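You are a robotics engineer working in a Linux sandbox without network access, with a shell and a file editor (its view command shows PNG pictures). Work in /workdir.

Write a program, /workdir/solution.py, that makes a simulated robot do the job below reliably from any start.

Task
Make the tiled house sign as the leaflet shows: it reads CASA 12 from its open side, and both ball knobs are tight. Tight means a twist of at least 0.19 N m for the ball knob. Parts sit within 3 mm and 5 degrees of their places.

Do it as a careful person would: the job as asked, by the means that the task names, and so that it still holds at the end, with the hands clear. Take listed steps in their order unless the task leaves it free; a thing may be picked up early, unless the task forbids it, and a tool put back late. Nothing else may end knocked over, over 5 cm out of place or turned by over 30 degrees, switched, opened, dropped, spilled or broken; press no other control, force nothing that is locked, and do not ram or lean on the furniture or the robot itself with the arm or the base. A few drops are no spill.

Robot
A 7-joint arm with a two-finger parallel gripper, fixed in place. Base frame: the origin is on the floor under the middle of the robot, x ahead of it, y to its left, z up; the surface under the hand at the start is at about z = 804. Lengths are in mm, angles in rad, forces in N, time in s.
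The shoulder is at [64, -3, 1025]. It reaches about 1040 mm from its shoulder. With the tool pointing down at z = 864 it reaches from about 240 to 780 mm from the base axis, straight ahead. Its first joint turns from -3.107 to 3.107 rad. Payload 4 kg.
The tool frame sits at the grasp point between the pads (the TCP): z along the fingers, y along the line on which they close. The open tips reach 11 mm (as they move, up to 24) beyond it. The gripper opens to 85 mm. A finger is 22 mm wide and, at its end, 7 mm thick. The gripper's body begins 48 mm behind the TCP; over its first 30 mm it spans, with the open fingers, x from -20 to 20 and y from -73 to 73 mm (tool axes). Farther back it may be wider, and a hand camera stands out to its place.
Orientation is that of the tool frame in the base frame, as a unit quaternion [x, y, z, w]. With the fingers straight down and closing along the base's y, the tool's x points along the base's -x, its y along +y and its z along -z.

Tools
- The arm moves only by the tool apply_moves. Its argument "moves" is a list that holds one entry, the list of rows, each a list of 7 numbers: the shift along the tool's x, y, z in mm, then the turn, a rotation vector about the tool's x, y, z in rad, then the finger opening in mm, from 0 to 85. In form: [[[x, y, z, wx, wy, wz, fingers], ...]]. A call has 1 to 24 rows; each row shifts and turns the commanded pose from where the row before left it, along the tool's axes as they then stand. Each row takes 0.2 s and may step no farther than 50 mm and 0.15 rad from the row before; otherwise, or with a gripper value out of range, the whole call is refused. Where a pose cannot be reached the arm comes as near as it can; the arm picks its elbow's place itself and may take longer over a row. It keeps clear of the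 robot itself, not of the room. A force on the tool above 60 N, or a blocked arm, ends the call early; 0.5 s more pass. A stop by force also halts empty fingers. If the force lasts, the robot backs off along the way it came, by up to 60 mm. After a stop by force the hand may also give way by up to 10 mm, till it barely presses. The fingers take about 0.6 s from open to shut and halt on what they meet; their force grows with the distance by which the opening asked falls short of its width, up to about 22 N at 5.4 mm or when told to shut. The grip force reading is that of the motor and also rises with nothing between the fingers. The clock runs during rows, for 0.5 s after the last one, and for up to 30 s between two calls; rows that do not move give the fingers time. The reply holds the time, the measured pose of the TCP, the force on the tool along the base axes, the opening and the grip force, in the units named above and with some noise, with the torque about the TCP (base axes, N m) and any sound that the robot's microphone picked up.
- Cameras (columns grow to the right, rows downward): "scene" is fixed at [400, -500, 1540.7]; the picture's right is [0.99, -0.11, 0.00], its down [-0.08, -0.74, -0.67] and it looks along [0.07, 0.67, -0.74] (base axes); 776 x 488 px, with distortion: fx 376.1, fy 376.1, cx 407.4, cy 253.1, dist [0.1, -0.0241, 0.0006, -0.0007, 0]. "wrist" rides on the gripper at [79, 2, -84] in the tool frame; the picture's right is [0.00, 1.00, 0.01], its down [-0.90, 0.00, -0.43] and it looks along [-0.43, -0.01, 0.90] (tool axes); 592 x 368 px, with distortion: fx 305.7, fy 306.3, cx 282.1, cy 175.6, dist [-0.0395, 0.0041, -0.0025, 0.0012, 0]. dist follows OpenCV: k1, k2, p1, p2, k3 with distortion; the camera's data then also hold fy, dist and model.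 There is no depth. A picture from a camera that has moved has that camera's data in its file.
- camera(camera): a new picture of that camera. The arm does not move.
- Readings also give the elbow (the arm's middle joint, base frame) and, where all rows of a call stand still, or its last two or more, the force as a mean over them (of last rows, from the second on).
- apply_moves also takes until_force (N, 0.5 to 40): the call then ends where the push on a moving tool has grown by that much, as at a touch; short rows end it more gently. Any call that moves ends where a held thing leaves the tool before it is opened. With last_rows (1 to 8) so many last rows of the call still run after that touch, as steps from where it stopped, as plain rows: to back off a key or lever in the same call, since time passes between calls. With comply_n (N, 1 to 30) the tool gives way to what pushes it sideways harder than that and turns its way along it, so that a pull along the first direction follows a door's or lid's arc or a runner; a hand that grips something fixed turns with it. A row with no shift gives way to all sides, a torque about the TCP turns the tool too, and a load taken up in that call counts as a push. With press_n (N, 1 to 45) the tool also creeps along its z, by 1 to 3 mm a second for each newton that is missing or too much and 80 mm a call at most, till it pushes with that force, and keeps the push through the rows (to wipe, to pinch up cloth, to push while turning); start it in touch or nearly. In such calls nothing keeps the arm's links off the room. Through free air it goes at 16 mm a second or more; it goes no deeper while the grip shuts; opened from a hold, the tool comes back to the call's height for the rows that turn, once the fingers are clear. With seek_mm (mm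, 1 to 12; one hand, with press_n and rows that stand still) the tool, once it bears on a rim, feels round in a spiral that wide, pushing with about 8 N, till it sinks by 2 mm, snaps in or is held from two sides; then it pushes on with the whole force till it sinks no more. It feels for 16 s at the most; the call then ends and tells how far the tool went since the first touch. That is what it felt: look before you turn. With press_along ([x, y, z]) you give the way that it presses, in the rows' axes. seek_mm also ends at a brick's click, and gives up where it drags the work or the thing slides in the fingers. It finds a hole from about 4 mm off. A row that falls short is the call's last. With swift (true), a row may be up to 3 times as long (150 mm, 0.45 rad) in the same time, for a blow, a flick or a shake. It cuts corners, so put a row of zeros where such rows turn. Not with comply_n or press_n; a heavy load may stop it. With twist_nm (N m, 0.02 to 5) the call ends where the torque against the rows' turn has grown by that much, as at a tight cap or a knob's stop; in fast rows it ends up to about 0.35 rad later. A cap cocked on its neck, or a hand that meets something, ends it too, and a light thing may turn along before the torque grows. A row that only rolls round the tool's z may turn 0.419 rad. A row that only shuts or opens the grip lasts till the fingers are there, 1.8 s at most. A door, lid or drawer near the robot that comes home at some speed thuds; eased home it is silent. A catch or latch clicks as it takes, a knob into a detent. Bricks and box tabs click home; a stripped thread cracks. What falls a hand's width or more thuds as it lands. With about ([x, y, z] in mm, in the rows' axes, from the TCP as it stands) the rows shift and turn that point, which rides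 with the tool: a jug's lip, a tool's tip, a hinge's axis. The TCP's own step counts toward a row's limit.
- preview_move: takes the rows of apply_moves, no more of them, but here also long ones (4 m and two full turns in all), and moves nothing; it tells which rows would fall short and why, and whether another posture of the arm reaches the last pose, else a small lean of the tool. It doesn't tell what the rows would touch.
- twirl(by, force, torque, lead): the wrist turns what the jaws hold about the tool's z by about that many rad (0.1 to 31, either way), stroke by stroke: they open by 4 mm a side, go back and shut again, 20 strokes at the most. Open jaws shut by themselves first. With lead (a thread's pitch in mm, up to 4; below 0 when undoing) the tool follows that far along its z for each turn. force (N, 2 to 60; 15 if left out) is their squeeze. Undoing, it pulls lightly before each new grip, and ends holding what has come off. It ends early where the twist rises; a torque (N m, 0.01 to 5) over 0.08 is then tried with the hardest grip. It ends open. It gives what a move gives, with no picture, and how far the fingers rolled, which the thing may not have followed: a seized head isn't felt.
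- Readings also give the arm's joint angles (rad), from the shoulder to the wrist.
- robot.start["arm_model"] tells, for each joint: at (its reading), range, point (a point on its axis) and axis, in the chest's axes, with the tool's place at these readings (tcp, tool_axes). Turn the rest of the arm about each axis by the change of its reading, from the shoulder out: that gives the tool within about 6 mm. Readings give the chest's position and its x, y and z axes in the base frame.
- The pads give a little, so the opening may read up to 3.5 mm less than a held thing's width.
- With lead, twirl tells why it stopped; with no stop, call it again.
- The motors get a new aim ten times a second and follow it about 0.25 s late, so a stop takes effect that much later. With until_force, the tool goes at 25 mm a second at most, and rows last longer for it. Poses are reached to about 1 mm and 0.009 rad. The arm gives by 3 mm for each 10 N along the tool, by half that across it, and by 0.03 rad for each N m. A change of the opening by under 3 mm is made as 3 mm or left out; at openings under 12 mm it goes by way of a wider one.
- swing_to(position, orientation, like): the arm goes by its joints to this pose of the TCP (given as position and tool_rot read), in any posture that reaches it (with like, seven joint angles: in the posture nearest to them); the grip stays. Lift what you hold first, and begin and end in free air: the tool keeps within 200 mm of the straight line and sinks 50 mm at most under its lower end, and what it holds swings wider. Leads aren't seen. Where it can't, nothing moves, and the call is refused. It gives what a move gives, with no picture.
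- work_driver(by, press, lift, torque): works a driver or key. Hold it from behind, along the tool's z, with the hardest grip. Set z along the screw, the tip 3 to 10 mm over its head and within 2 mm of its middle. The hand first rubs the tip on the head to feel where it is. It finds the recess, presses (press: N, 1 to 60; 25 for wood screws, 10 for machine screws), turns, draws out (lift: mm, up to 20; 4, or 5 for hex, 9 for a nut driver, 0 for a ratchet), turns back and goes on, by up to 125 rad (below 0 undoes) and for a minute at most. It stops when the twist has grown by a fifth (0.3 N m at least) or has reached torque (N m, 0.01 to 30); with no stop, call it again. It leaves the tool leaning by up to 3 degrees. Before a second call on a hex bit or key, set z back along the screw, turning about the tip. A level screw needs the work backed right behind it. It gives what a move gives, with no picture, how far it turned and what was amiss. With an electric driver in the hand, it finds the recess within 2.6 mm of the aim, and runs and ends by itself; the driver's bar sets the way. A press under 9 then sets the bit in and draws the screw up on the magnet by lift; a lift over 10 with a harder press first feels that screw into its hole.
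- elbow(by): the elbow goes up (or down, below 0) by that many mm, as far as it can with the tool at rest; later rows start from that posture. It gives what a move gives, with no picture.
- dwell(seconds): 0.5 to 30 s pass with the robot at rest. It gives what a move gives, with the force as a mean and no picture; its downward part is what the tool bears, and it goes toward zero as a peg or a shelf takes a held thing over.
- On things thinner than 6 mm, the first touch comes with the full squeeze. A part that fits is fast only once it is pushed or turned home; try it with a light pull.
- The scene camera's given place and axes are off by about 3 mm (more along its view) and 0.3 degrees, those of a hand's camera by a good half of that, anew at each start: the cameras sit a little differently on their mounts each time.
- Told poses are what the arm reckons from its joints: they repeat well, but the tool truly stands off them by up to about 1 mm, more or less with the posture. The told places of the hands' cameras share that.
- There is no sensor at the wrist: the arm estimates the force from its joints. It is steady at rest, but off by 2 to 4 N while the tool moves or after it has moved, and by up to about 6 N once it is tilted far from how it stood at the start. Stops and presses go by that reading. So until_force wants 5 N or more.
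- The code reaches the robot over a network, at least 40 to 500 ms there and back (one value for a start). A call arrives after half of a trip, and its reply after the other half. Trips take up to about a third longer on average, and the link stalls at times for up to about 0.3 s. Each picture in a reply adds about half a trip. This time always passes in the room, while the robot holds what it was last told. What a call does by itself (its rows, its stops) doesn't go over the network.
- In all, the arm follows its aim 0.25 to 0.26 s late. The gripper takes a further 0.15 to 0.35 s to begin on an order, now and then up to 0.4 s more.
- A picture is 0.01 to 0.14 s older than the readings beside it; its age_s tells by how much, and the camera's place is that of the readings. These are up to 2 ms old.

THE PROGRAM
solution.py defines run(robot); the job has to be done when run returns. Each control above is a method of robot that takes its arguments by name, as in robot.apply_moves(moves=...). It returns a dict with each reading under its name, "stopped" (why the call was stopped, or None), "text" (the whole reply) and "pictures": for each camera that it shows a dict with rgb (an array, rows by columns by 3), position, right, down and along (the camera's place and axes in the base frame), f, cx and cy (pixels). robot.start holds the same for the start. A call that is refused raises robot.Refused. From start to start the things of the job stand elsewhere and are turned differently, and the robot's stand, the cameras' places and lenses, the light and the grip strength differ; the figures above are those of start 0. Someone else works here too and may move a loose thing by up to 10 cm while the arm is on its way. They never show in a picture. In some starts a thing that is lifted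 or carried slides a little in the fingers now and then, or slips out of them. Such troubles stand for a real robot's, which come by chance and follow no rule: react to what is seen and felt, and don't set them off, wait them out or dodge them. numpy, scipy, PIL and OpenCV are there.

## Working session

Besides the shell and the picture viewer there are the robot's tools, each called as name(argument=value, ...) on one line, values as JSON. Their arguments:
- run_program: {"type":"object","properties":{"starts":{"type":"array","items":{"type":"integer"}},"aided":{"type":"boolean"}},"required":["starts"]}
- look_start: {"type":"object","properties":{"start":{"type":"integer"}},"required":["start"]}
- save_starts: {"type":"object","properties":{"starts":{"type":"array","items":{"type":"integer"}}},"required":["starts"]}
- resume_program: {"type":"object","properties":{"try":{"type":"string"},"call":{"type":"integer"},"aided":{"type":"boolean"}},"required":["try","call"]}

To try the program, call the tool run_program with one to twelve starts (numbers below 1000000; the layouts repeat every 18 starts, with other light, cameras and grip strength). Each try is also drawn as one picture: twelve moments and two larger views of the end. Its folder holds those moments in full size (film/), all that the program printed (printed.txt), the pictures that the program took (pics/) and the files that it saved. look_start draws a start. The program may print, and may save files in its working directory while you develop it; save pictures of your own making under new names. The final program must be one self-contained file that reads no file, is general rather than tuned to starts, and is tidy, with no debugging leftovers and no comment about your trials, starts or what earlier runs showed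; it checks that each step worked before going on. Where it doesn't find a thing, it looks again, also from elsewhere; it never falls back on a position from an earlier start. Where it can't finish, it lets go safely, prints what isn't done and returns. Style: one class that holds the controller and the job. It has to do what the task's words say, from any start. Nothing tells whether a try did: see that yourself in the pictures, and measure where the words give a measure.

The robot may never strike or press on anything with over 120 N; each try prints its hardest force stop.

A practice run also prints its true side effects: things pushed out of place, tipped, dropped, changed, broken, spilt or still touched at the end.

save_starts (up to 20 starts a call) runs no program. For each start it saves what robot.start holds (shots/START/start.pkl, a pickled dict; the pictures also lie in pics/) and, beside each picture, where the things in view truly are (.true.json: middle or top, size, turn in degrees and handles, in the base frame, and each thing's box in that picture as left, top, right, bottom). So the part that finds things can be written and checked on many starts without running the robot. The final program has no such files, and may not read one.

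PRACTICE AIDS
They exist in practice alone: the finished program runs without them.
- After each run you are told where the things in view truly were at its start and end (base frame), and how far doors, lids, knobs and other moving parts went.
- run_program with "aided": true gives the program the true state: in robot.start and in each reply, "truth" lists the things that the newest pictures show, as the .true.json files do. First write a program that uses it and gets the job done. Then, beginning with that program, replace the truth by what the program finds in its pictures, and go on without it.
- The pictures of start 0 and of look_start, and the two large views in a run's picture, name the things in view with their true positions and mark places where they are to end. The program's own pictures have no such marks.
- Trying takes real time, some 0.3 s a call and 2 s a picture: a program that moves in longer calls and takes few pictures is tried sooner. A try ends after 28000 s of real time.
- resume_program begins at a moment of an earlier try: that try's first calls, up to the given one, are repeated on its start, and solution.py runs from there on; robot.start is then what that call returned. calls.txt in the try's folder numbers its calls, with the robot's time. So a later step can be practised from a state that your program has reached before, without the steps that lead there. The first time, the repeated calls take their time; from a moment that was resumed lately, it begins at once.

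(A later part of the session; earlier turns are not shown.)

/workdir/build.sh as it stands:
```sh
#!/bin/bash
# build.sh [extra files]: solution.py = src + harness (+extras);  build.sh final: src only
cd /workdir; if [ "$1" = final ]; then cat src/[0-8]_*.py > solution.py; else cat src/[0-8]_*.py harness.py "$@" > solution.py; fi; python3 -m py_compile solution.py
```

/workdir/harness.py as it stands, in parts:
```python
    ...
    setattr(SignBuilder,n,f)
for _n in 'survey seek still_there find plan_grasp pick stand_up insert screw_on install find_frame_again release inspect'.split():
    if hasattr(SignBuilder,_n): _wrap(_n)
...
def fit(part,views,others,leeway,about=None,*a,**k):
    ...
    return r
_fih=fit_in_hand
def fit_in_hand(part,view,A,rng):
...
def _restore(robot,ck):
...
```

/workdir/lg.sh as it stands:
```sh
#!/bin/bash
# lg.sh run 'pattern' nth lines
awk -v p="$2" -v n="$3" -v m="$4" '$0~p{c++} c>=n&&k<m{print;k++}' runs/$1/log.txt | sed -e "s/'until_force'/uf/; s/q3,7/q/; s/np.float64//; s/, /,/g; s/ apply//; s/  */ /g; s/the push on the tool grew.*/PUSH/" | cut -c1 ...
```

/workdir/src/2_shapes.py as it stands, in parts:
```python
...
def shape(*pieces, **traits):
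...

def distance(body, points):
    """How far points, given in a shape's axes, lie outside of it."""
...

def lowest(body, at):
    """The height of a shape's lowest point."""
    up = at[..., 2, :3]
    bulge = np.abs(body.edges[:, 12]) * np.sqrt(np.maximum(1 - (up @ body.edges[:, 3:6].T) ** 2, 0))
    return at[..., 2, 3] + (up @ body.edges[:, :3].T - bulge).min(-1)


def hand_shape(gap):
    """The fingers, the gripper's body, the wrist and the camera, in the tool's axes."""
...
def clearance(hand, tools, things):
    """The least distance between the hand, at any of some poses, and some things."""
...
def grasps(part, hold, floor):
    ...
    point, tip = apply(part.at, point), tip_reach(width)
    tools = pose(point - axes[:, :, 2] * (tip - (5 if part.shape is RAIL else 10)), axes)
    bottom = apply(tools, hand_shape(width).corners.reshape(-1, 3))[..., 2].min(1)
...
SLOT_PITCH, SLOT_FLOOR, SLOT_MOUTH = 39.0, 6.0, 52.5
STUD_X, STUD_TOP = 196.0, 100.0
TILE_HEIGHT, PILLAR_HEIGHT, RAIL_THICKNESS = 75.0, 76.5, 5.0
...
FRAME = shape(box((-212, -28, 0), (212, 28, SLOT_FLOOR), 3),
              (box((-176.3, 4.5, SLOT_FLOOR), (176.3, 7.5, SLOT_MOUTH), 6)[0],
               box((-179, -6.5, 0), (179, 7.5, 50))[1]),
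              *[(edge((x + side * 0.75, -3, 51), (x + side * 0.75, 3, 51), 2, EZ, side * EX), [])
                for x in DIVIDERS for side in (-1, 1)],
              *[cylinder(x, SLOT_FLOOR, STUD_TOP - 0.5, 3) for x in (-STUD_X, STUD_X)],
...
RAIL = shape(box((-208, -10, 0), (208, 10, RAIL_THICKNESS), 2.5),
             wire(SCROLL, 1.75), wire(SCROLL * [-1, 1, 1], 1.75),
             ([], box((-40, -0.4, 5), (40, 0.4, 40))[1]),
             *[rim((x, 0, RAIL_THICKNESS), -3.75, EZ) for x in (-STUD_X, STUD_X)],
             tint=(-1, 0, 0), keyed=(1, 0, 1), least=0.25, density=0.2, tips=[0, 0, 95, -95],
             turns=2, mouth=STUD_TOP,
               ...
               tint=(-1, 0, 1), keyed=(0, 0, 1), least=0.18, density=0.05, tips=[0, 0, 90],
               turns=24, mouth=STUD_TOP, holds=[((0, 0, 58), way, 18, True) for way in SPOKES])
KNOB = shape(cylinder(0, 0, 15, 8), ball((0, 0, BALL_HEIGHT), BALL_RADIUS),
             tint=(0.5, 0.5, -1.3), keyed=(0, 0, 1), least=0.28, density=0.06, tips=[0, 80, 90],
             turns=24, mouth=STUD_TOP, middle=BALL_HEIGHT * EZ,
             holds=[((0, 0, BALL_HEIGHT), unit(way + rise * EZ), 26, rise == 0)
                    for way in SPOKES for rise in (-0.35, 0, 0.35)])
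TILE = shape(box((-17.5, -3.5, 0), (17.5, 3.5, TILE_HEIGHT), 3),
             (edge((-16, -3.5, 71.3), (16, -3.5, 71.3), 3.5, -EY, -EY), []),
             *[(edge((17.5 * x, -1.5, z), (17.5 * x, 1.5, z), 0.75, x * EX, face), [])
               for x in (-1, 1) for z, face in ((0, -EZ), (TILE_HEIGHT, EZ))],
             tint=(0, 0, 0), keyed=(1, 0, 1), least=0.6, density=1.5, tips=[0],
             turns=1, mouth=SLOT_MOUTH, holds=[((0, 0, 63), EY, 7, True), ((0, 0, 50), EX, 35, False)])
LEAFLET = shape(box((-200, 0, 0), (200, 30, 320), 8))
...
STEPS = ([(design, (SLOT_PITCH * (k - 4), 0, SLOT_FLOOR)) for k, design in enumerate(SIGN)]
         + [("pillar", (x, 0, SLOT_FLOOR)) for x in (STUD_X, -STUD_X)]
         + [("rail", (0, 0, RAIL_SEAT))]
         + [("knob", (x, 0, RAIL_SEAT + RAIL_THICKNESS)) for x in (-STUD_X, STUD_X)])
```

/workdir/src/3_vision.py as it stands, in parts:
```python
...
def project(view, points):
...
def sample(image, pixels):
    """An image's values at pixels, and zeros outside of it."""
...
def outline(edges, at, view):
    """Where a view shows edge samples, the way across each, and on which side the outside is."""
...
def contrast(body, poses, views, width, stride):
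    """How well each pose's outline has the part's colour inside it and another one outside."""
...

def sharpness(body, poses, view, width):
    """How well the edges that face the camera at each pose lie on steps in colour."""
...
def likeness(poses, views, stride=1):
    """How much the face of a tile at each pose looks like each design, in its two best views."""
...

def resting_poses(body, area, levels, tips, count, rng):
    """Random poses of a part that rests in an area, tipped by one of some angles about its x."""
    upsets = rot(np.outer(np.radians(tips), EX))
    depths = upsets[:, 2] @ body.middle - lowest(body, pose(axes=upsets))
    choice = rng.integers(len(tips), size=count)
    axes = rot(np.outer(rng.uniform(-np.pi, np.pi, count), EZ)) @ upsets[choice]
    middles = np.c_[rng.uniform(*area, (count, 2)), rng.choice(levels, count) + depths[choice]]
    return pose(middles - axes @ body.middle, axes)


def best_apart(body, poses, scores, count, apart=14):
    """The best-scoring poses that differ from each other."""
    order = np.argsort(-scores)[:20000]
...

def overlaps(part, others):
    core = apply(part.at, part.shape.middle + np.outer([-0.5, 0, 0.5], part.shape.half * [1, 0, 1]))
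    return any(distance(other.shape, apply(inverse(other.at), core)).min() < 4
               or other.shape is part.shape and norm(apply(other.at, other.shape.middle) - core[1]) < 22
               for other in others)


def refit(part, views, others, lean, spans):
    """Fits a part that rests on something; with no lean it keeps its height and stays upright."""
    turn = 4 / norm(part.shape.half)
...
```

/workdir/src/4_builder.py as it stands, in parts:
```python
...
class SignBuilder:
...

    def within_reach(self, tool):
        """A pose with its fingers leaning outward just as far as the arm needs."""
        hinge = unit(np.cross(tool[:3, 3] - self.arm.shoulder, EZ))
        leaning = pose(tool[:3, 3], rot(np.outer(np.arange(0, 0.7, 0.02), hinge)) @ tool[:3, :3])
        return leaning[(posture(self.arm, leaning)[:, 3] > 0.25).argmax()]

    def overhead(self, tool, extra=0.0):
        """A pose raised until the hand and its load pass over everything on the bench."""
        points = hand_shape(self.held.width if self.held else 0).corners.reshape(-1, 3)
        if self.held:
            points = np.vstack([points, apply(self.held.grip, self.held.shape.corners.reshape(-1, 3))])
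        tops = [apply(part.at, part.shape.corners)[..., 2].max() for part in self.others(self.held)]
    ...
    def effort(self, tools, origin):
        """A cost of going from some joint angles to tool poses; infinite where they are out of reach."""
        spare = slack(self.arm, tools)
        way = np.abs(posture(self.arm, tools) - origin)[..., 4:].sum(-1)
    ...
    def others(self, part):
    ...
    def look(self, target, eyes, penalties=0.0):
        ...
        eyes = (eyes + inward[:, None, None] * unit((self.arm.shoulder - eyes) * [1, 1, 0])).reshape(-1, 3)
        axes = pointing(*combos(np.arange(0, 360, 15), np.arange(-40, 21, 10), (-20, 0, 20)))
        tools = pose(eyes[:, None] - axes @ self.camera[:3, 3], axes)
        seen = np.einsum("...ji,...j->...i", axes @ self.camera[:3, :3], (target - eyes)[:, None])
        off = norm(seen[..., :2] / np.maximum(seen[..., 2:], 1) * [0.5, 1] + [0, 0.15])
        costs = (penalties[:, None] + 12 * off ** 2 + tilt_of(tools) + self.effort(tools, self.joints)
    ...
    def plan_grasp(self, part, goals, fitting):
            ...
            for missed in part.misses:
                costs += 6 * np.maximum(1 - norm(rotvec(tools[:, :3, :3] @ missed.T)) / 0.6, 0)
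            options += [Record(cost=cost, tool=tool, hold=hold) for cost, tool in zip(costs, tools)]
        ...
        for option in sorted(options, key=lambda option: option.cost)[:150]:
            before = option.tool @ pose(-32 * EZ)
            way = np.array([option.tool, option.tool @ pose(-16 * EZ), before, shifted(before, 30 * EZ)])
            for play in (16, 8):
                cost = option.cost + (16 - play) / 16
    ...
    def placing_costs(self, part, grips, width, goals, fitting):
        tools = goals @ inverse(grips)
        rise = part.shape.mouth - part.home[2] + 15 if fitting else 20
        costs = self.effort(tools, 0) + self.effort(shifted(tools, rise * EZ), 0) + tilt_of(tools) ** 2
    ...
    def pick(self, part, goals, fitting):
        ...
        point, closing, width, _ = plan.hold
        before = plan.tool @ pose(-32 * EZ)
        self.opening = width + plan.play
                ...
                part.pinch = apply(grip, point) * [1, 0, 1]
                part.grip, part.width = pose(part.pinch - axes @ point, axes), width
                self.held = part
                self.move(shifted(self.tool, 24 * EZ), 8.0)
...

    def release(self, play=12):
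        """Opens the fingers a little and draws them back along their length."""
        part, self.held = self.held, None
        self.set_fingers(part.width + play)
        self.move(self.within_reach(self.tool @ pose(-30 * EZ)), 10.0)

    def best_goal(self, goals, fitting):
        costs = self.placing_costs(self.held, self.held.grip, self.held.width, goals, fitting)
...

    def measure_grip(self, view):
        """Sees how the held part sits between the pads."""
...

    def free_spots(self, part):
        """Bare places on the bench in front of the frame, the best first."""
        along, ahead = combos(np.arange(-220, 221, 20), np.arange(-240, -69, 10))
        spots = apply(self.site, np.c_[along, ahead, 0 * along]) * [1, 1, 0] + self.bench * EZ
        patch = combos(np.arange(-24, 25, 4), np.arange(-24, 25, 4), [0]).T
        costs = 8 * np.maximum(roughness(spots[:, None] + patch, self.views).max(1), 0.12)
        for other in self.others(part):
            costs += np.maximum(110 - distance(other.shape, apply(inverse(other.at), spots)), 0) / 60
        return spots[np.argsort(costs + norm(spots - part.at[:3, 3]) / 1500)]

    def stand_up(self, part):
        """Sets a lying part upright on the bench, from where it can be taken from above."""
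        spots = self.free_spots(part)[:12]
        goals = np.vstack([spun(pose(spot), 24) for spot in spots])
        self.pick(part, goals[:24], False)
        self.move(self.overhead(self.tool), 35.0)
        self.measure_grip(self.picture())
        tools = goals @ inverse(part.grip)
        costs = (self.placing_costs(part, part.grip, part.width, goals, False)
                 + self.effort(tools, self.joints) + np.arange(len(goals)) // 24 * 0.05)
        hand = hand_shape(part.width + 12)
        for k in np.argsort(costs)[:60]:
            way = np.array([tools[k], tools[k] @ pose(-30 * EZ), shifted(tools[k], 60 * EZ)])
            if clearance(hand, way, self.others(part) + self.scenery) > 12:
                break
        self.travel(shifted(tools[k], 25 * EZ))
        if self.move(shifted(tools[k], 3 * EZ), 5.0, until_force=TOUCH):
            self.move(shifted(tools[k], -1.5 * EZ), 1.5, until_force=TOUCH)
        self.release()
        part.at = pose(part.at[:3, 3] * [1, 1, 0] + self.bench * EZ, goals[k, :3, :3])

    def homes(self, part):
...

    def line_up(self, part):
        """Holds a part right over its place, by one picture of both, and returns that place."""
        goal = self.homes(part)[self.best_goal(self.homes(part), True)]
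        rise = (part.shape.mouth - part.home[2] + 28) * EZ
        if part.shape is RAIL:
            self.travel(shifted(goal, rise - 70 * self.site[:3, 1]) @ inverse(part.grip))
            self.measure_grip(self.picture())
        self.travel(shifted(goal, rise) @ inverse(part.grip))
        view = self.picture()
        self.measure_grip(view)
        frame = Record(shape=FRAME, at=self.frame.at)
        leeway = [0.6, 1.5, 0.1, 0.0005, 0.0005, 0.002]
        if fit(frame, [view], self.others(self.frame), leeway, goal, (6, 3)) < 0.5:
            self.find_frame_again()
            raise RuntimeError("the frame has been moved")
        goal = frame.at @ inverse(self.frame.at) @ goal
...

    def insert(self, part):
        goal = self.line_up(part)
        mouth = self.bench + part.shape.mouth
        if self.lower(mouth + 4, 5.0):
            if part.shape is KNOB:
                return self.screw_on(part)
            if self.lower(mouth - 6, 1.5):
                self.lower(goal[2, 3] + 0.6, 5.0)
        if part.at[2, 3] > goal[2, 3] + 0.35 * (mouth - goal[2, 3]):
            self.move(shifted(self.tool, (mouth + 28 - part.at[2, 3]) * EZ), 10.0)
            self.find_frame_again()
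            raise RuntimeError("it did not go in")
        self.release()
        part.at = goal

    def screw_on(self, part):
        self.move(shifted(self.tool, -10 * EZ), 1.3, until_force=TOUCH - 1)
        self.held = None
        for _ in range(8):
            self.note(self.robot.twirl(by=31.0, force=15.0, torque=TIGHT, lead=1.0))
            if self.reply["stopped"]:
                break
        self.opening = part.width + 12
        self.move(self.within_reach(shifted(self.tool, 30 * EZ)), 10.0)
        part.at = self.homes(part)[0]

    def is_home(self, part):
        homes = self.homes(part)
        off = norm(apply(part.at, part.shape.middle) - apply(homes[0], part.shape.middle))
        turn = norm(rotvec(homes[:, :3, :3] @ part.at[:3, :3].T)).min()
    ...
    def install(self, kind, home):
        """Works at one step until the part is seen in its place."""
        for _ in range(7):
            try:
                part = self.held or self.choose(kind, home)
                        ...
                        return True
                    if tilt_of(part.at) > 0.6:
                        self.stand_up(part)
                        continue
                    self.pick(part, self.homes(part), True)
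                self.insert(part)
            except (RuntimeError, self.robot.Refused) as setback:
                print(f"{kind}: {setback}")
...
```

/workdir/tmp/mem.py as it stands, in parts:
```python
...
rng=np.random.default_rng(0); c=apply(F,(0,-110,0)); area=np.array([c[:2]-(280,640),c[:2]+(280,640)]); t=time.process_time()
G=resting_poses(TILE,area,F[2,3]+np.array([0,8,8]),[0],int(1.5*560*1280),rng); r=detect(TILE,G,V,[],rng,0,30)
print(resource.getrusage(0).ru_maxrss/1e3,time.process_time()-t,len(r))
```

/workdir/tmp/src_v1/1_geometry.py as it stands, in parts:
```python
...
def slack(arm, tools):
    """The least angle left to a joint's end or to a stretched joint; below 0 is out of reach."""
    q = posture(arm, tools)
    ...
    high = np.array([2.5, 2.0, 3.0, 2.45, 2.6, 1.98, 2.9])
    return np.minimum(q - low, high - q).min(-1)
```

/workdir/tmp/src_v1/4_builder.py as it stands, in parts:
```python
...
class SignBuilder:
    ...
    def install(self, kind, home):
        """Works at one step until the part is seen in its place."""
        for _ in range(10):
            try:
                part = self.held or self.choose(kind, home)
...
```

View /workdir/tmp/m.png

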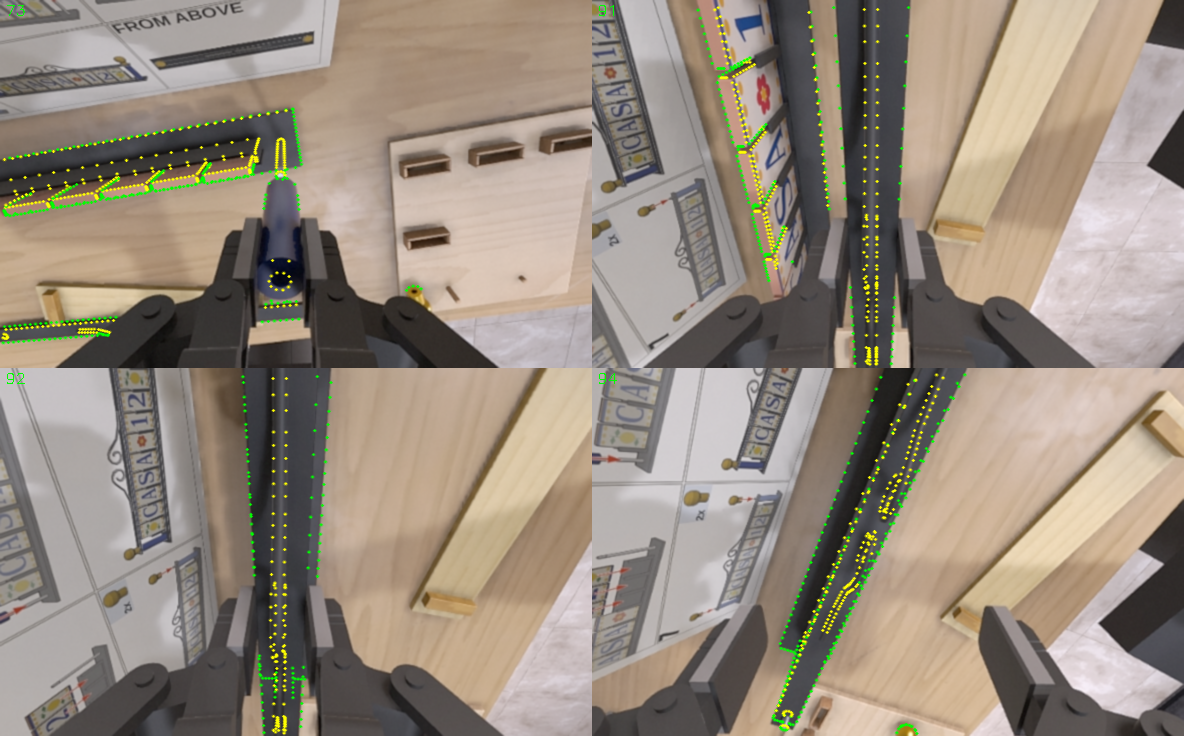

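```bash
cd /workdir && grep -E '^  #(59[0-9])' runs/015_start7/log.txt | cut -c1-420 | head -6; python3 - <<'E'
import pickle
S=pickle.load(open('runs/015_start7/shots.pkl','rb')); print(S[80]['pose']['joint angles'])
E
grep -E '^  #501' runs/015_start0/log.txt | cut -c130-
cat > tmp/x2.py <<'E'

def _main(robot):
    r=robot.start; g=0
    for k in range(2):
        r=robot.apply_moves(moves=[[[0,0,0,0,0,0,0]]*2],press_n=4.0,seek_mm=2.5) if k==0 else robot.dwell(seconds=0.5)
        print(r['time_s'],r['position'],r['wrist_force'],r['stopped'],[ (k,v) for k,v in r.items() if k not in robot.start])
    print(robot.start['time_s'],robot.start['position'])
E
./build.sh tmp/x2.py
```

```text
  #590 799.3 apply 4  [486.0, 229.9, 880.6] F [1.3, -3.6, -2.5] Mz -0.32 gap 85.2 q3,7 0.932 -1.737 out of reach, approached as far as the arm can: row 1 (row 1: joint 6 at its end (1 is at the shoulder); short by 8.0 mm and 0.017 rad)
  #591 REFUSED swing_to it found no way there; nothing moved
  #592 800.5 apply 4  [486.5, 231.4, 908.1] F [0.6, -3.7, -2.9] Mz -0.24 gap 85.2 q3,7 0.951 -1.703 out of reach, approached as far as the arm can: row 2 (row 2: joint 6 at its end (1 is at the shoulder); short by 26.0 mm and 0.017 rad)
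  #593 REFUSED swing_to it found no way there; nothing moved
  #594 801.7 apply 3  [486.5, 233.0, 926.3] F [1.6, -4.9, -0.5] Mz -0.44 gap 85.2 q3,7 0.993 -1.665 out of reach, approached as far as the arm can: row 1 (row 1: joint 6 at its end (1 is at the shoulder); short by 8.0 mm and 0.017 rad)
  #595 REFUSED swing_to it found no way there; nothing moved
[0.682, 0.262, 0.393, 1.861, -0.476, 0.899, -2.086]
 row 4: the force on the tool changed by as much as was asked; the commanded pose now lies on the row's line, as far along as the tool got
```

resume_program(try="015_start0", call=501, aided=true)

```text
start 0: the program ran to its end; ended at 756 s after 2 calls; force stops 0; side effects: sign pillar1 is still touched; picture: runs/016_start0/film.png
truly, at the start (base frame, mm): sign frame middle [596.0, 167.0, 854.0], turned -83.0 degrees; letter s tile middle [443.0, 562.0, 850.0], turned 113.0 degrees; lemon tile middle [593.0, -281.0, 850.0], turned -80.0 degrees; number one tile middle [569.0, -159.0, 850.0], turned -80.0 degrees; letter a tile middle [614.0, -233.0, 850.0], turned -85.0 degrees; flower tile middle [519.0, 510.0, 850.0], turned -81.0 degrees; pillar middle [333.0, 508.0, 850.0], turned -15.0 degrees; letter a tile middle [413.0, 511.0, 850.0], turned 104.0 degrees; number two tile middle [483.0, 566.0, 850.0], turned -99.0 degrees; lemon tile middle [495.0, 439.0, 850.0], turned 96.0 degrees; letter c tile middle [499.0, -178.0, 850.0], turned 107.0 degrees; pillar middle [443.0, -210.0, 850.0], turned -154.0 degrees; top rail middle [416.0, 124.0, 839.0], turned 96.0 degrees; ball knob middle [402.0, 425.0, 825.0], turned 51.0 degrees; ball knob middle [432.0, -171.0, 825.0], turned -72.0 degrees; left tile rack middle [428.0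, 501.0, 819.0], turned -84.0 degrees
truly, at the end (base frame, mm): sign frame middle [597.0, 167.0, 854.0], turned -83.0 degrees; letter s tile middle [591.0, 205.0, 848.0], turned -83.0 degrees; lemon tile middle [617.0, 13.0, 848.0], turned -83.0 degrees; number one tile middle [607.0, 90.0, 848.0], turned -83.0 degrees; letter a tile middle [597.0, 167.0, 848.0], turned -83.0 degrees; flower tile middle [602.0, 129.0, 848.0], turned -83.0 degrees; pillar middle [333.0, 508.0, 850.0], turned -15.0 degrees; letter a tile middle [587.0, 245.0, 848.0], turned -83.0 degrees; number two tile middle [612.0, 52.0, 848.0], turned -83.0 degrees; lemon tile middle [577.0, 322.0, 848.0], turned -83.0 degrees; letter c tile middle [582.0, 283.0, 848.0], turned -83.0 degrees; pillar middle [622.0, -27.0, 850.0], turned 111.0 degrees; top rail middle [416.0, 124.0, 839.0], turned 96.0 degrees; ball knob middle [402.0, 425.0, 825.0], turned 51.0 degrees; ball knob middle [432.0, -171.0, 825.0], turned -72.0 degrees; sign leaflet middle [759.0, 146.0, 937.0], turned -84.0 degrees
754.9 [620.5, -27.5, 883.9] [0.7, 3.2, 0.1] None [('mean force', [-2.24, 1.37, -0.9]), ('the tool went since the first touch', [-0.4, 0.0, -54.7])]
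756.0 [620.5, -27.5, 883.8] [1.2, 3.1, -0.2] None [('mean force', [1.02, 3.18, -0.19])]
741.5 [620.1, -27.3, 963.2]
```

```bash
cd /workdir
python3 - <<'E'
exec(open('tmp/ed.py').read())
# vision
redef(V,'sharpness','''
def sharpness(body, poses, views, width):
    """How well each pose's outline lies on steps in colour, in views from one and the same place."""
    line = outline(body.edges, poses, views[0])
    which, place = np.nonzero(line.side)
    points, across = line.points[which, place], line.across[which, place]
    one, other = (project(views[0], points + way * across) for way in (-width, width))
    usable = sample(views[0].free, one) * sample(views[0].free, other) > 0.99
    steps = [np.tanh(norm(sample(view.soft, one) - sample(view.soft, other)) / 0.25) for view in views]
    return (np.bincount(which, usable * np.mean(steps, 0), len(poses))
            / (np.bincount(which, usable, len(poses)) + 5))
''')
redef(V,'fit_in_hand','''
def fit_in_hand(part, views, pinch, rng):
    """Moves a held part onto its pictures and tells how well it lies there.

    It can only slide and pivot between the pads, and most likely sinks.  The pose of the pinch
    has its y along the closing line and its z upward.
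    """
    views = [Record(**{**vars(view), "at": views[-1].at}) for view in views]
    slips = rng.normal(size=(6000, 6)) * np.linspace(0, 1, 6000)[:, None] ** 2 * [6, 0, 0, 0, 0.3, 0]
    slips[1:, 2] = rng.uniform(-25, 9, len(slips) - 1)
    poses = pinch @ pose(slips[:, :3], rot(slips[:, 3:])) @ inverse(pinch) @ part.at

    def merit(poses, width):
        change = inverse(pinch) @ poses @ inverse(part.at) @ pinch
        x, z, pivot = change[:, 0, 3], change[:, 2, 3], change[:, 0, 2]
        doubt = np.log1p(np.c_[x, np.maximum(z, 0), z / 2, pivot / 0.04] ** 2) @ [0.02, 0.02, 0.004, 0.015]
        return sharpness(part.shape, poses, views, width) - doubt

    fitted = []
    for k in (0, *best_apart(part.shape, poses, merit(poses, 0.9), 5, 4)):
        trial = Record(shape=part.shape, at=poses[k])
        leeway = np.maximum([0.4, 0.3, 6, 0.01, 0.03, 0.004], np.abs(slips[k]) * [0.2, 0, 1, 0, 1, 0])
        fit(trial, views, [], leeway, pinch, (4, 3), slips[k])
        fitted.append(trial.at)
    merits = merit(np.array(fitted), 0.5)
    part.at = fitted[merits.argmax()]
    return merits.max()
''')
redef(V,'resting_poses','''
def resting_poses(body, area, levels, tips, count, rng):
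    """Batches of random poses of a part that rests in an area, tipped by one of some angles about its x."""
    upsets = rot(np.outer(np.radians(tips), EX))
    depths = upsets[:, 2] @ body.middle - lowest(body, pose(axes=upsets))
    for left in range(count, 0, -20000):
        size = min(left, 20000)
        choice = rng.integers(len(tips), size=size)
        axes = rot(np.outer(rng.uniform(-np.pi, np.pi, size), EZ)) @ upsets[choice]
        middles = np.c_[rng.uniform(*area, (size, 2)), rng.choice(levels, size) + depths[choice]]
        yield pose(middles - axes @ body.middle, axes)
''')
redef(V,'search','''
def rate(body, poses, views, spread):
    """How well a part matches the views at poses that may be off by the spread."""
    if body is TILE:
        return likeness(poses, views, 2 if spread > 2.5 else 1).max(1)
    stride = max(1, len(body.edges) // (50 if spread > 2.5 else 200))
    return contrast(body, poses, views, max(1.25 * spread, 1.2), stride)


def search(body, batches, views, rng, lean, count):
    """Refines rough guesses at a part's pose by keeping and shaking the best of them."""
    guesses = np.vstack([batch[np.argsort(-rate(body, batch, views, 4))[:500]] for batch in batches])
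    poses, arms = guesses, np.hypot(np.roll(body.half, 1), np.roll(body.half, 2))
    for spread, kept in ((4, 8), (3, 4), (2.5, 2), (2, 1), (1.5, 1), (1, 1), (0.7, 1), (0, 1)):
        scores = rate(body, poses, views, spread)
        best = best_apart(body, poses, scores, kept * count)
        if not spread:
            return poses[best], scores[best]
        poses = np.repeat(poses[best], 60, axis=0)
        noise = rng.normal(size=(len(best), 60, 6)) * np.linspace(0, 1.3 * spread, 60)[:, None]
        noise, axes = noise.reshape(-1, 6), poses[:, :3, :3]
        shift = np.einsum("nij,nj->ni", axes, noise[:, :3] * (1 + body.half / 50))
        axes = rot(np.einsum("nij,nj->ni", axes, noise[:, 3:] / arms) * [lean, lean, 1]) @ axes
        if body is KNOB:
            axes[1::3] = rng.choice(guesses, len(axes[1::3]))[:, :3, :3]
        middles = apply(poses, body.middle) + shift * [1, 1, 0.5 if lean else 0]
        poses = pose(middles - axes @ body.middle, axes)
''')
redef(V,'overlaps','''
def overlaps(part, others):
    """Whether a part would share its room with another one."""
    main = part.shape.solids[0]
    core = apply(part.at, main[:3] + np.outer([-0.6, 0, 0.6], main[3:6] * (main[3:6] > 12)))
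    return any(distance(other.shape, apply(inverse(other.at), core)).min() < 1
               or other.shape is part.shape and norm(middle_of(other) - middle_of(part)) < 22
               for other in others)
''')
sub(S,'def distance(body, points):','''def middle_of(part):
    return apply(part.at, part.shape.middle)


def distance(body, points):''')
sub(S,'(tip - (5 if part.shape is RAIL else 10))','(tip - 14)')
sub(S,'holds=[((0, 0, 63), EY, 7, True)','holds=[((0, 0, 67), EY, 7, True)')
sub(S,'holds=[((0, 0, 58), way, 18, True)','holds=[((0, 0, 62), way, 18, True)')
sub(S,'STUD_X, STUD_TOP = 196.0, 100.0','STUD_X, STUD_SHOULDER, STUD_TOP = 196.0, 88.0, 100.0')
for f in (V,B):
    s=open(f).read()
    for n in ('part','trial'): s=s.replace('apply(%s.at, part.shape.middle)'%n,'middle_of(%s)'%n)
    open(f,'w').write(s)
# builder
redef(B,'within_reach','''
    def within_reach(self, tool):
        """A pose with its fingers righted, or leaning outward, just as far as the arm needs."""
        heading, lean = split_turn(tool[:3, :3])
        hinge = unit(np.cross(tool[:3, 3] - self.arm.shoulder, EZ))
        righted, outward = combos(np.linspace(0, 1, 11), np.arange(0, 0.7, 0.02))
        changes = np.outer(outward, hinge) - np.outer(righted, lean)
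        tools = pose(tool[:3, 3], rot(lean + changes) @ pointing(np.degrees(heading)))
        lacking = np.maximum(0.1 - slack(self.arm, tools)[:, :6].min(1), 0)
        return tools[np.argmin(norm(changes) + 20 * lacking)]
''')
sub(G,'return np.minimum(q - low, high - q).min(-1)','return np.minimum(q - low, high - q)')
sub(G,"The least angle left to a joint's end or to a stretched joint; below 0 is out of reach.","The angle that each joint has left to its end or to being stretched; below 0 is out of reach.")
sub(B,'spare = slack(self.arm, tools)','spare = slack(self.arm, tools).min(-1)')
redef(B,'settle','''
    def settle(self, target):
        """Closes in on a near pose by the joints, since rows leave very small steps out."""
        self.swing(target, self.joints)
''')
sub(B,'''            before = option.tool @ pose(-32 * EZ)
            way = np.array([option.tool, option.tool @ pose(-16 * EZ), before, shifted(before, 30 * EZ)])
''','''            way = shifted(option.tool, np.outer([0, 15, 35, 60], EZ))
''')
sub(B,'before = plan.tool @ pose(-32 * EZ)','before = shifted(plan.tool, 36 * EZ)')
sub(B,'+ 15 if fitting else 20','+ 28 if fitting else 60')
sub(B,'''                part.grip, part.width = pose(part.pinch - axes @ point, axes), width
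''','''                part.first_grip = part.grip = pose(part.pinch - axes @ point, axes)
                part.width = width
''')
redef(B,'release','''
    def release(self, play=12):
        """Opens the fingers a little and lifts them off."""
        part, self.held = self.held, None
        self.set_fingers(part.width + play)
        self.move(shifted(self.tool, 30 * EZ), 10.0)
''')
redef(B,'measure_grip','''
    def measure_grip(self, views):
        """Sees how the held part sits between the pads."""
        part, closing = self.held, self.tool[:3, 1]
        level = unit(np.cross(closing, EZ))
        pinch = pose(apply(self.tool, part.pinch), np.column_stack([level, closing, np.cross(level, closing)]))
        part.at = self.tool @ part.first_grip
        score = fit_in_hand(part, views, pinch, self.rng)
        part.grip = inverse(self.tool) @ part.at
        return score

    def hover(self, at):
        """Carries the held part to a pose, seeing it against two backgrounds, and returns the last view."""
        views = []
        for short in (70, 0):
            self.travel(shifted(at, -short * self.site[:3, 1]) @ inverse(self.held.grip))
            views.append(self.picture())
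        self.measure_grip(views)
        return views[-1]
''')
redef(B,'free_spots','''
    def free_spots(self, part):
        """Bare, level places to stand a part on, the best first."""
        if part.shape is KNOB:
            return apply(self.frame.at, np.multiply(part.home, combos((0.75, 0.65), [1], [1]).T))
        along, ahead = combos(np.arange(-220, 221, 20), np.arange(-240, -69, 10))
        spots = apply(self.site, np.c_[along, ahead, 0 * along]) * [1, 1, 0] + self.bench * EZ
        patch = combos(np.arange(-24, 25, 4), np.arange(-24, 25, 4), [0]).T
        costs = 8 * np.maximum(roughness(spots[:, None] + patch, self.views).max(1), 0.12)
        for other in self.others(part):
            costs += np.maximum(110 - distance(other.shape, apply(inverse(other.at), spots)), 0) / 60
        return spots[np.argsort(costs + norm(spots - part.at[:3, 3]) / 1500)[:12]]
''')
redef(B,'stand_up','''
    def stand_up(self, part):
        """Sets a lying part upright on a free place, from where it can be taken from above."""
        goals = np.vstack([spun(pose(spot), 24) for spot in self.free_spots(part)])
        if not self.held:
            self.pick(part, goals[:24], False)
        tools = goals @ inverse(part.grip)
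        costs = (self.placing_costs(part, part.grip, part.width, goals, False)
                 + self.effort(tools, self.joints) + np.arange(len(goals)) // 24 * 0.05)
        hand, near = hand_shape(part.width + 12), self.others(part) + self.scenery
        choices = np.argsort(costs)[:40]
        rooms = [clearance(hand, shifted(tools[k], np.outer([0, 60], EZ)), near) for k in choices]
        goal = goals[choices[np.argmin(costs[choices] + np.maximum(8 - np.array(rooms), 0))]]
        self.hover(raised(goal, self.bench + 160))
        self.travel(shifted(goal, 25 * EZ) @ inverse(part.grip))
        self.settle(shifted(goal, 25 * EZ) @ inverse(part.grip))
        if self.lower(goal[2, 3] + 4, 5.0):
            self.lower(goal[2, 3] - 0.5, 1.5)
        self.release()
        part.at = goal
''')
redef(B,'line_up','''
    def line_up(self, part):
        """Holds a part right over its place, by one picture of both, and returns that place."""
        goal = self.homes(part)[self.best_goal(self.homes(part), True)]
        rise = (STUD_TOP + 28 - part.home[2]) * EZ
        view = self.hover(shifted(goal, rise))
        frame = Record(shape=FRAME, at=self.frame.at)
        leeway = [0.6, 1.5, 0.1, 0.0005, 0.0005, 0.002]
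        if fit(frame, [view], self.others(self.frame), leeway, goal, (6, 3)) < 0.4:
            self.find_frame_again()
            raise RuntimeError("the frame has been moved")
        goal = frame.at @ inverse(self.frame.at) @ goal
        self.settle(shifted(goal, (part.shape.mouth + 26 - part.home[2]) * EZ) @ inverse(part.grip))
        return goal
''')
redef(B,'insert','''
    def insert(self, part):
        """Lowers the held part into its place, feeling round for the way where it catches."""
        goal = self.line_up(part)
        seat, mouth = goal[2, 3] + 0.6, self.bench + part.shape.mouth
        narrows = min(mouth, self.bench + STUD_SHOULDER)
        free = self.lower(mouth + 4, 5.0)
        if free and part.shape is KNOB:
            return self.screw_on(part)
        if free and self.lower(narrows - 5, 1.5):
            self.lower(seat, 5.0)
        caught = part.at[2, 3] > (seat + narrows) / 2
        for _ in range(3):
            height = part.at[2, 3]
            if height > (seat + narrows) / 2:
                self.follow(np.array([self.tool] * 3), press_n=4.0, seek_mm=3.0,
                            press_along=(-self.tool[2, :3]).tolist())
            if part.at[2, 3] > height - 1:
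                break
        if part.at[2, 3] > (seat + narrows) / 2:
            self.move(shifted(self.tool, (mouth + 28 - part.at[2, 3]) * EZ), 5.0)
        else:
            self.release()
            part.at = goal
        if caught:
            self.find_frame_again()
        if self.held:
            raise RuntimeError("it did not go in")
''')
sub(B,'''                    if tilt_of(part.at) > 0.6:
                        self.stand_up(part)
                        continue
                    self.pick(part, self.homes(part), True)
                self.insert(part)
''','''                    part.upset = tilt_of(part.at) > 0.6
                    if not part.upset:
                        self.pick(part, self.homes(part), True)
                if part.upset:
                    self.stand_up(part)
                else:
                    self.insert(part)
''')
E
python3 tmp/mem.py
cat > tmp/mk.py <<'E'
import sys,pickle
# mk.py run call body.py -> tmp/x.py with checkpoint
ck=pickle.load(open('runs/%s/ck.pkl'%sys.argv[1],'rb'))
if len(sys.argv)==2: print(sorted(ck)); sys.exit()
open('tmp/x.py','w').write('\n_CKB=%r\n'%ck[int(sys.argv[2])]+open(sys.argv[3]).read())
E
python3 tmp/mk.py 015_start0; python3 tmp/mk.py 015_start7
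cat > tmp/b1.py <<'E'
def _main(robot):
    b=_restore(robot,_CKB)
    for kind,home in STEPS:
        if not any(p.home==home and b.is_home(p) for p in b.parts if p.home):
            if not b.install(kind,home): break
    b.move(b.overhead(b.tool,40))
E
grep '> install rail' runs/015_start0/log.txt
```

```text
240.692
313.748 22.818807531999997 9
[115, 151, 195, 239, 275, 312, 356, 400, 444, 472, 551, 578]
[50, 94, 140, 180, 216, 255, 291, 328, 356, 400, 444, 472, 557]
> install rail (0, 0, 82.5) call 578
```

```bash
cd /workdir && python3 tmp/mk.py 015_start0 578 tmp/b1.py && ./build.sh tmp/x.py
```

```text
(no output)
```

resume_program(try="015_start0", call=578, aided=true)

```text
start 0: the program ran to its end; ended at 1115 s after 212 calls; force stops 0; side effects: none; picture: runs/017_start0/film.png
truly, at the start (base frame, mm): sign frame middle [596.0, 167.0, 854.0], turned -83.0 degrees; letter s tile middle [443.0, 562.0, 850.0], turned 113.0 degrees; lemon tile middle [593.0, -281.0, 850.0], turned -80.0 degrees; number one tile middle [569.0, -159.0, 850.0], turned -80.0 degrees; letter a tile middle [614.0, -233.0, 850.0], turned -85.0 degrees; flower tile middle [519.0, 510.0, 850.0], turned -81.0 degrees; pillar middle [333.0, 508.0, 850.0], turned -15.0 degrees; letter a tile middle [413.0, 511.0, 850.0], turned 104.0 degrees; number two tile middle [483.0, 566.0, 850.0], turned -99.0 degrees; lemon tile middle [495.0, 439.0, 850.0], turned 96.0 degrees; letter c tile middle [499.0, -178.0, 850.0], turned 107.0 degrees; pillar middle [443.0, -210.0, 850.0], turned -154.0 degrees; top rail middle [416.0, 124.0, 839.0], turned 96.0 degrees; ball knob middle [402.0, 425.0, 825.0], turned 51.0 degrees; ball knob middle [432.0,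 -171.0, 825.0], turned -72.0 degrees; left tile rack middle [428.0, 501.0, 819.0], turned -84.0 degrees
truly, at the end (base frame, mm): sign frame middle [601.0, 167.0, 854.0], turned -82.0 degrees; letter s tile middle [595.0, 205.0, 848.0], turned -82.0 degrees; lemon tile middle [623.0, 13.0, 848.0], turned -82.0 degrees; number one tile middle [613.0, 90.0, 848.0], turned -82.0 degrees; letter a tile middle [601.0, 167.0, 848.0], turned -82.0 degrees; flower tile middle [607.0, 129.0, 848.0], turned -82.0 degrees; pillar middle [573.0, 361.0, 848.0], turned -12.0 degrees; letter a tile middle [589.0, 245.0, 848.0], turned -82.0 degrees; number two tile middle [618.0, 52.0, 848.0], turned -82.0 degrees; lemon tile middle [578.0, 322.0, 848.0], turned -81.0 degrees; letter c tile middle [584.0, 283.0, 848.0], turned -81.0 degrees; pillar middle [630.0, -27.0, 848.0], turned 31.0 degrees; top rail middle [601.0, 167.0, 908.0], turned 98.0 degrees; ball knob middle [402.0, 425.0, 825.0], turned 51.0 degrees; ball knob middle [432.0, -171.0, 825.0], turned -72.0 degrees; sign leaflet middle [766.0, 147.0, 937.0], turned -83.0 degrees
rail: the fingers did not get hold of it
rail: the fingers did not get hold of it
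rail: the frame has been moved
rail: the frame has been moved
rail: the frame has been moved
rail: the part slipped out of the fingers
```

```bash
cd /workdir && ./lg.sh 017_start0 '> install' 1 400 170 | grep -v -E 'PIC|^> (still|plan|seek)|^< still' | awk '!/^ #/ || /uf|seek|mean|stopp|reach/' | head -70
```

```text
> install rail (0,0,82.5) call 0
> find rail call 0
 fit rail 0.75 [ 0.05 0.3 -0.16] [-3. -9. 0.3]
< find 0.6s [416.61 123.03 817.17] tilt 2.9 in frame [ 20.68 -183.61 13.03]
> pick rail call 9
< plan_grasp 0.0s ((1.3),16,'tilt',2)
 fit rail 0.69 [ 0.24 -0.39 0.1 ] [-0.1 0.4 3.6]
 #15 853.8 8 {uf: 6.0} [416.7,122.4,835.1] F [0.3,1.2,0.3] Mz -0.22 gap 36.3 q 0.145 -1.602 stopped in row 8: the force on the tool changed by as much as was asked; the c
! pick RuntimeError('the fingers did not get hold of it')
> find rail call 17
 fit rail 0.85 [ 0.15 -0.02 0.44] [-2.7 4.8 0. ]
< find 0.5s [416.66 122.95 817.62] tilt 3.0 in frame [ 20.76 -183.56 13.48]
> pick rail call 27
< plan_grasp 0.0s ((1.7),16,'tilt',3)
 fit rail 0.69 [ 0.19 -1.37 0.16] [-0. 0.2 1.9]
 #33 878.0 8 {uf: 6.0} [417.6,123.4,835.3] F [2.1,0.1,-0.1] Mz -0.08 gap 36.0 q -0.358 0.963 stopped in row 8: the force on the tool changed by as much as was asked; the 
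! pick RuntimeError('the fingers did not get hold of it')
> find rail call 35
 fit rail 0.77 [-0.21 -0.47 0.19] [ 9.4 -11. 0.3]
< find 0.5s [416.68 122.67 817.8 ] tilt 2.7 in frame [ 21.04 -183.58 13.67]
> pick rail call 45
< plan_grasp 0.0s ((2.8),16,'tilt',38)
 fit rail 0.62 [ 0.26 -0.13 0.1 ] [-0.1 0.6 0.5]
 #51 898.2 8 {uf: 6.0} [415.8,127.7,836.4] F [-0.2,-1.3,2.6] Mz -0.12 gap 36.3 q -0.255 0.382
 #52 899.6 2 [415.5,128.4,837.6] F [-1.5,0.2,4.2] Mz 0.0 gap 20.1 q -0.253 0.377 mean force: [-0.96,-0.27,4.05]
> insert rail call 53
 hand rail 0.72 [ 0.06 0.45 -2.64] [-17.9 -9.1 4.5] foot [ 0.08 0.4 -2.64]
 fit frame 0.12 [ 0. -1.33 0. ] [ 0. -0. -0.5]
> find_frame_again call 63
> find frame call 63
 fit frame 0.48 [-0.02 0.51 0.06] [ 0.2 -0.7 -0.5]
< find 0.5s [596.23 166.9 804.19] tilt 0.0 in frame [-0. -0. 0.]
! insert RuntimeError('the frame has been moved')
> insert rail call 75
 hand rail 0.72 [ 0.02 0.59 -2.99] [-14.1 -8.3 3.2] foot [ 0.05 0.56 -2.99]
 fit frame 0.09 [-0.01 -1.23 0. ] [-0. 0. -0.2]
> find_frame_again call 83
> find frame call 83
 fit frame 0.51 [-0.01 -0.36 0.05] [ 0.2 -0.7 -0. ]
< find 0.5s [596.26 166.55 804.24] tilt 0.0 in frame [0. 0. 0.]
! insert RuntimeError('the frame has been moved')
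> insert rail call 95
 hand rail 0.72 [ 0.06 0.5 -4.88] [ 3.1 -52. 5.3] foot [ 0.19 0.51 -4.88]
 fit frame 0.10 [ 0.01 -1.66 0. ] [-0. -0. -0.5]
> find_frame_again call 104
> find frame call 104
 fit frame 0.46 [ 0.11 0.42 -0.03] [-0.5 -1. 0.8]
< find 0.5s [596.42 166.95 804.21] tilt 0.1 in frame [0. 0. 0.]
! insert RuntimeError('the frame has been moved')
> insert rail call 118
 hand rail 0.72 [ 0.05 0.6 -7.52] [-0.7 -5.9 4.1] foot [ 0.06 0.6 -7.52]
 fit frame 0.39 [ 0.03 2.3 -0. ] [ 0. 0. -2.]
> find_frame_again call 126
> find frame call 126
 fit frame 0.42 [-0.24 -0.24 0.29] [ 0.1 -0.8 -0.2]
! find RuntimeError('the part slipped out of the fingers')
! find_frame_again RuntimeError('the part slipped out of the fingers')
! insert RuntimeError('the part slipped out of the fingers')
> find rail call 142
 fit rail 0.15 [-0.35 -0.28 -2.96] [-17. -20.2 -4.8]
< seek 3.3s [('rail',(0.67),[371.0,118.0,813.0])]
< find 3.8s [370.96 118.2 812.91] tilt 5.8 in frame [ 20.26 -229.78 8.7 ]
> pick rail call 159
< plan_grasp 0.0s ((1.4),16,'tilt',1)
 fit rail 0.63 [-3.68 -0.16 -0.34] [0.2 0. 6.8]
 #165 1033.8 8 {uf: 6.0} [370.1,117.7,830.3] F [0.4,1.9,-0.9] Mz -0.12 gap 36.0 q -0.145 2.513
 #166 1035.3 2 [370.0,117.7,830.3] F [0.9,2.0,-0.7] Mz -0.2 gap 20.1 q -0.148 2.522 mean force: [0.81,2.2,-0.42]
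> insert rail call 167
 hand rail 0.67 [ 0.07 0.09 -8.14] [ -2.7 -29.5 1.1] foot [ 0.15 0.08 -8.14]
 fit frame 0.56 [-0.04 -3.95 -0. ] [-0. -0. 4.7]
```

View /workdir/runs/017_start0/film.png

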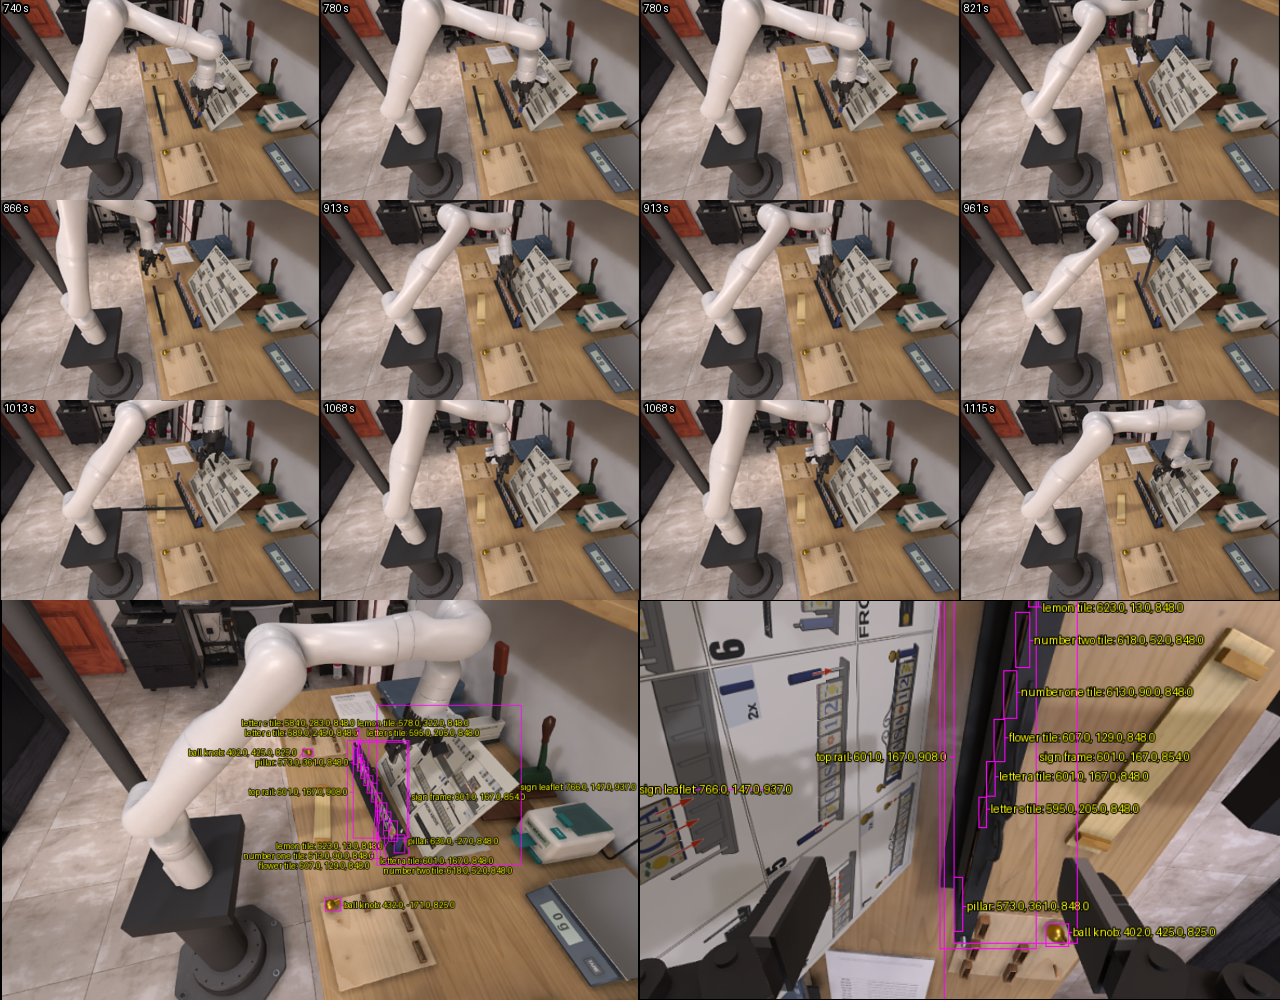

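```bash
cd /workdir && ./lg.sh 017_start0 '> insert' 5 60 250 | grep -v -E 'PIC|^> (still|plan|seek)|^< still' | awk '!/^ #/ || /uf|seek|mean|stopp|reach/' | sed "s/'press_along.*}//" | head -12; python3 - <<'E'
exec(open('tmp/ed.py').read())
redef(S,'lowest','''
def lowest(body, at):
    """The height of a shape's lowest point, leaving out the ends of a long one."""
    up, edges = at[..., 2, :3], body.edges[np.abs(body.edges[:, 0]) < 50]
    bulge = np.abs(edges[:, 12]) * np.sqrt(np.maximum(1 - (up @ edges[:, 3:6].T) ** 2, 0))
    return at[..., 2, 3] + (up @ edges[:, :3].T - bulge).min(-1)
''')
sub(B,'costs += 6 * np.maximum(1 - norm(rotvec','costs += np.maximum(1 - norm(rotvec')
sub(B,'''(-20, 0, 20)))
''','''(-20, 0, 20)))
        if self.held:
            axes = self.tool[None, :3, :3]
''')
sub(B,'return views[-1]','return views')
sub(B,', and returns the last view',', and returns both views')
sub(B,'view = self.hover(','views = self.hover(')
sub(B,'fit(frame, [view]','fit(frame, views')
sub(B,'for _ in range(7):\n            try:','for _ in range(10):\n            try:')
E
./build.sh tmp/x.py
```

```text
> insert rail call 167
 hand rail 0.67 [ 0.07 0.09 -8.14] [ -2.7 -29.5 1.1] foot [ 0.15 0.08 -8.14]
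 fit frame 0.56 [-0.04 -3.95 -0. ] [-0. -0. 4.7]
 #176 1047.2 5 {uf: 6.0} [600.6,166.2,933.9] F [2.5,0.2,-5.6] Mz -0.18 gap 20.1 q 0.068 1.539
 #177 1049.1 15 {uf: 6.0} [600.6,166.0,929.2] F [1.2,0.6,-2.4] Mz -0.19 gap 20.1 q 0.063 1.545 stopped in row 7: the force on the tool changed by as much as was asked; the commanded pose now lies on the row's line,as far along as the tool got
 #178 1054.3 2 {'press_n': 4.0,'seek_mm': 3.0, [599.6,166.3,920.9] F [-1.6,2.0,-1.8] Mz -0.21 gap 20.1 q 0.07 1.529 mean force: [-0.82,1.13,-1.26] the tool went since the 
 #179 1059.4 2 {'press_n': 4.0,'seek_mm': 3.0, [600.1,165.9,912.2] F [0.6,1.6,-1.6] Mz -0.17 gap 20.1 q 0.063 1.536 mean force: [-0.62,1.86,-0.52] the tool went since the
> release call 179
 #180 1060.8 2 [600.2,165.9,912.4] F [0.4,0.4,0.1] Mz -0.17 gap 31.6 q 0.063 1.536 mean force: [0.55,0.62,-0.32]
> find_frame_again call 181
> find frame call 181
 fit frame 0.63 [ 4.38 -0.32 0.19] [ 0.4 0.2 20.1]
```

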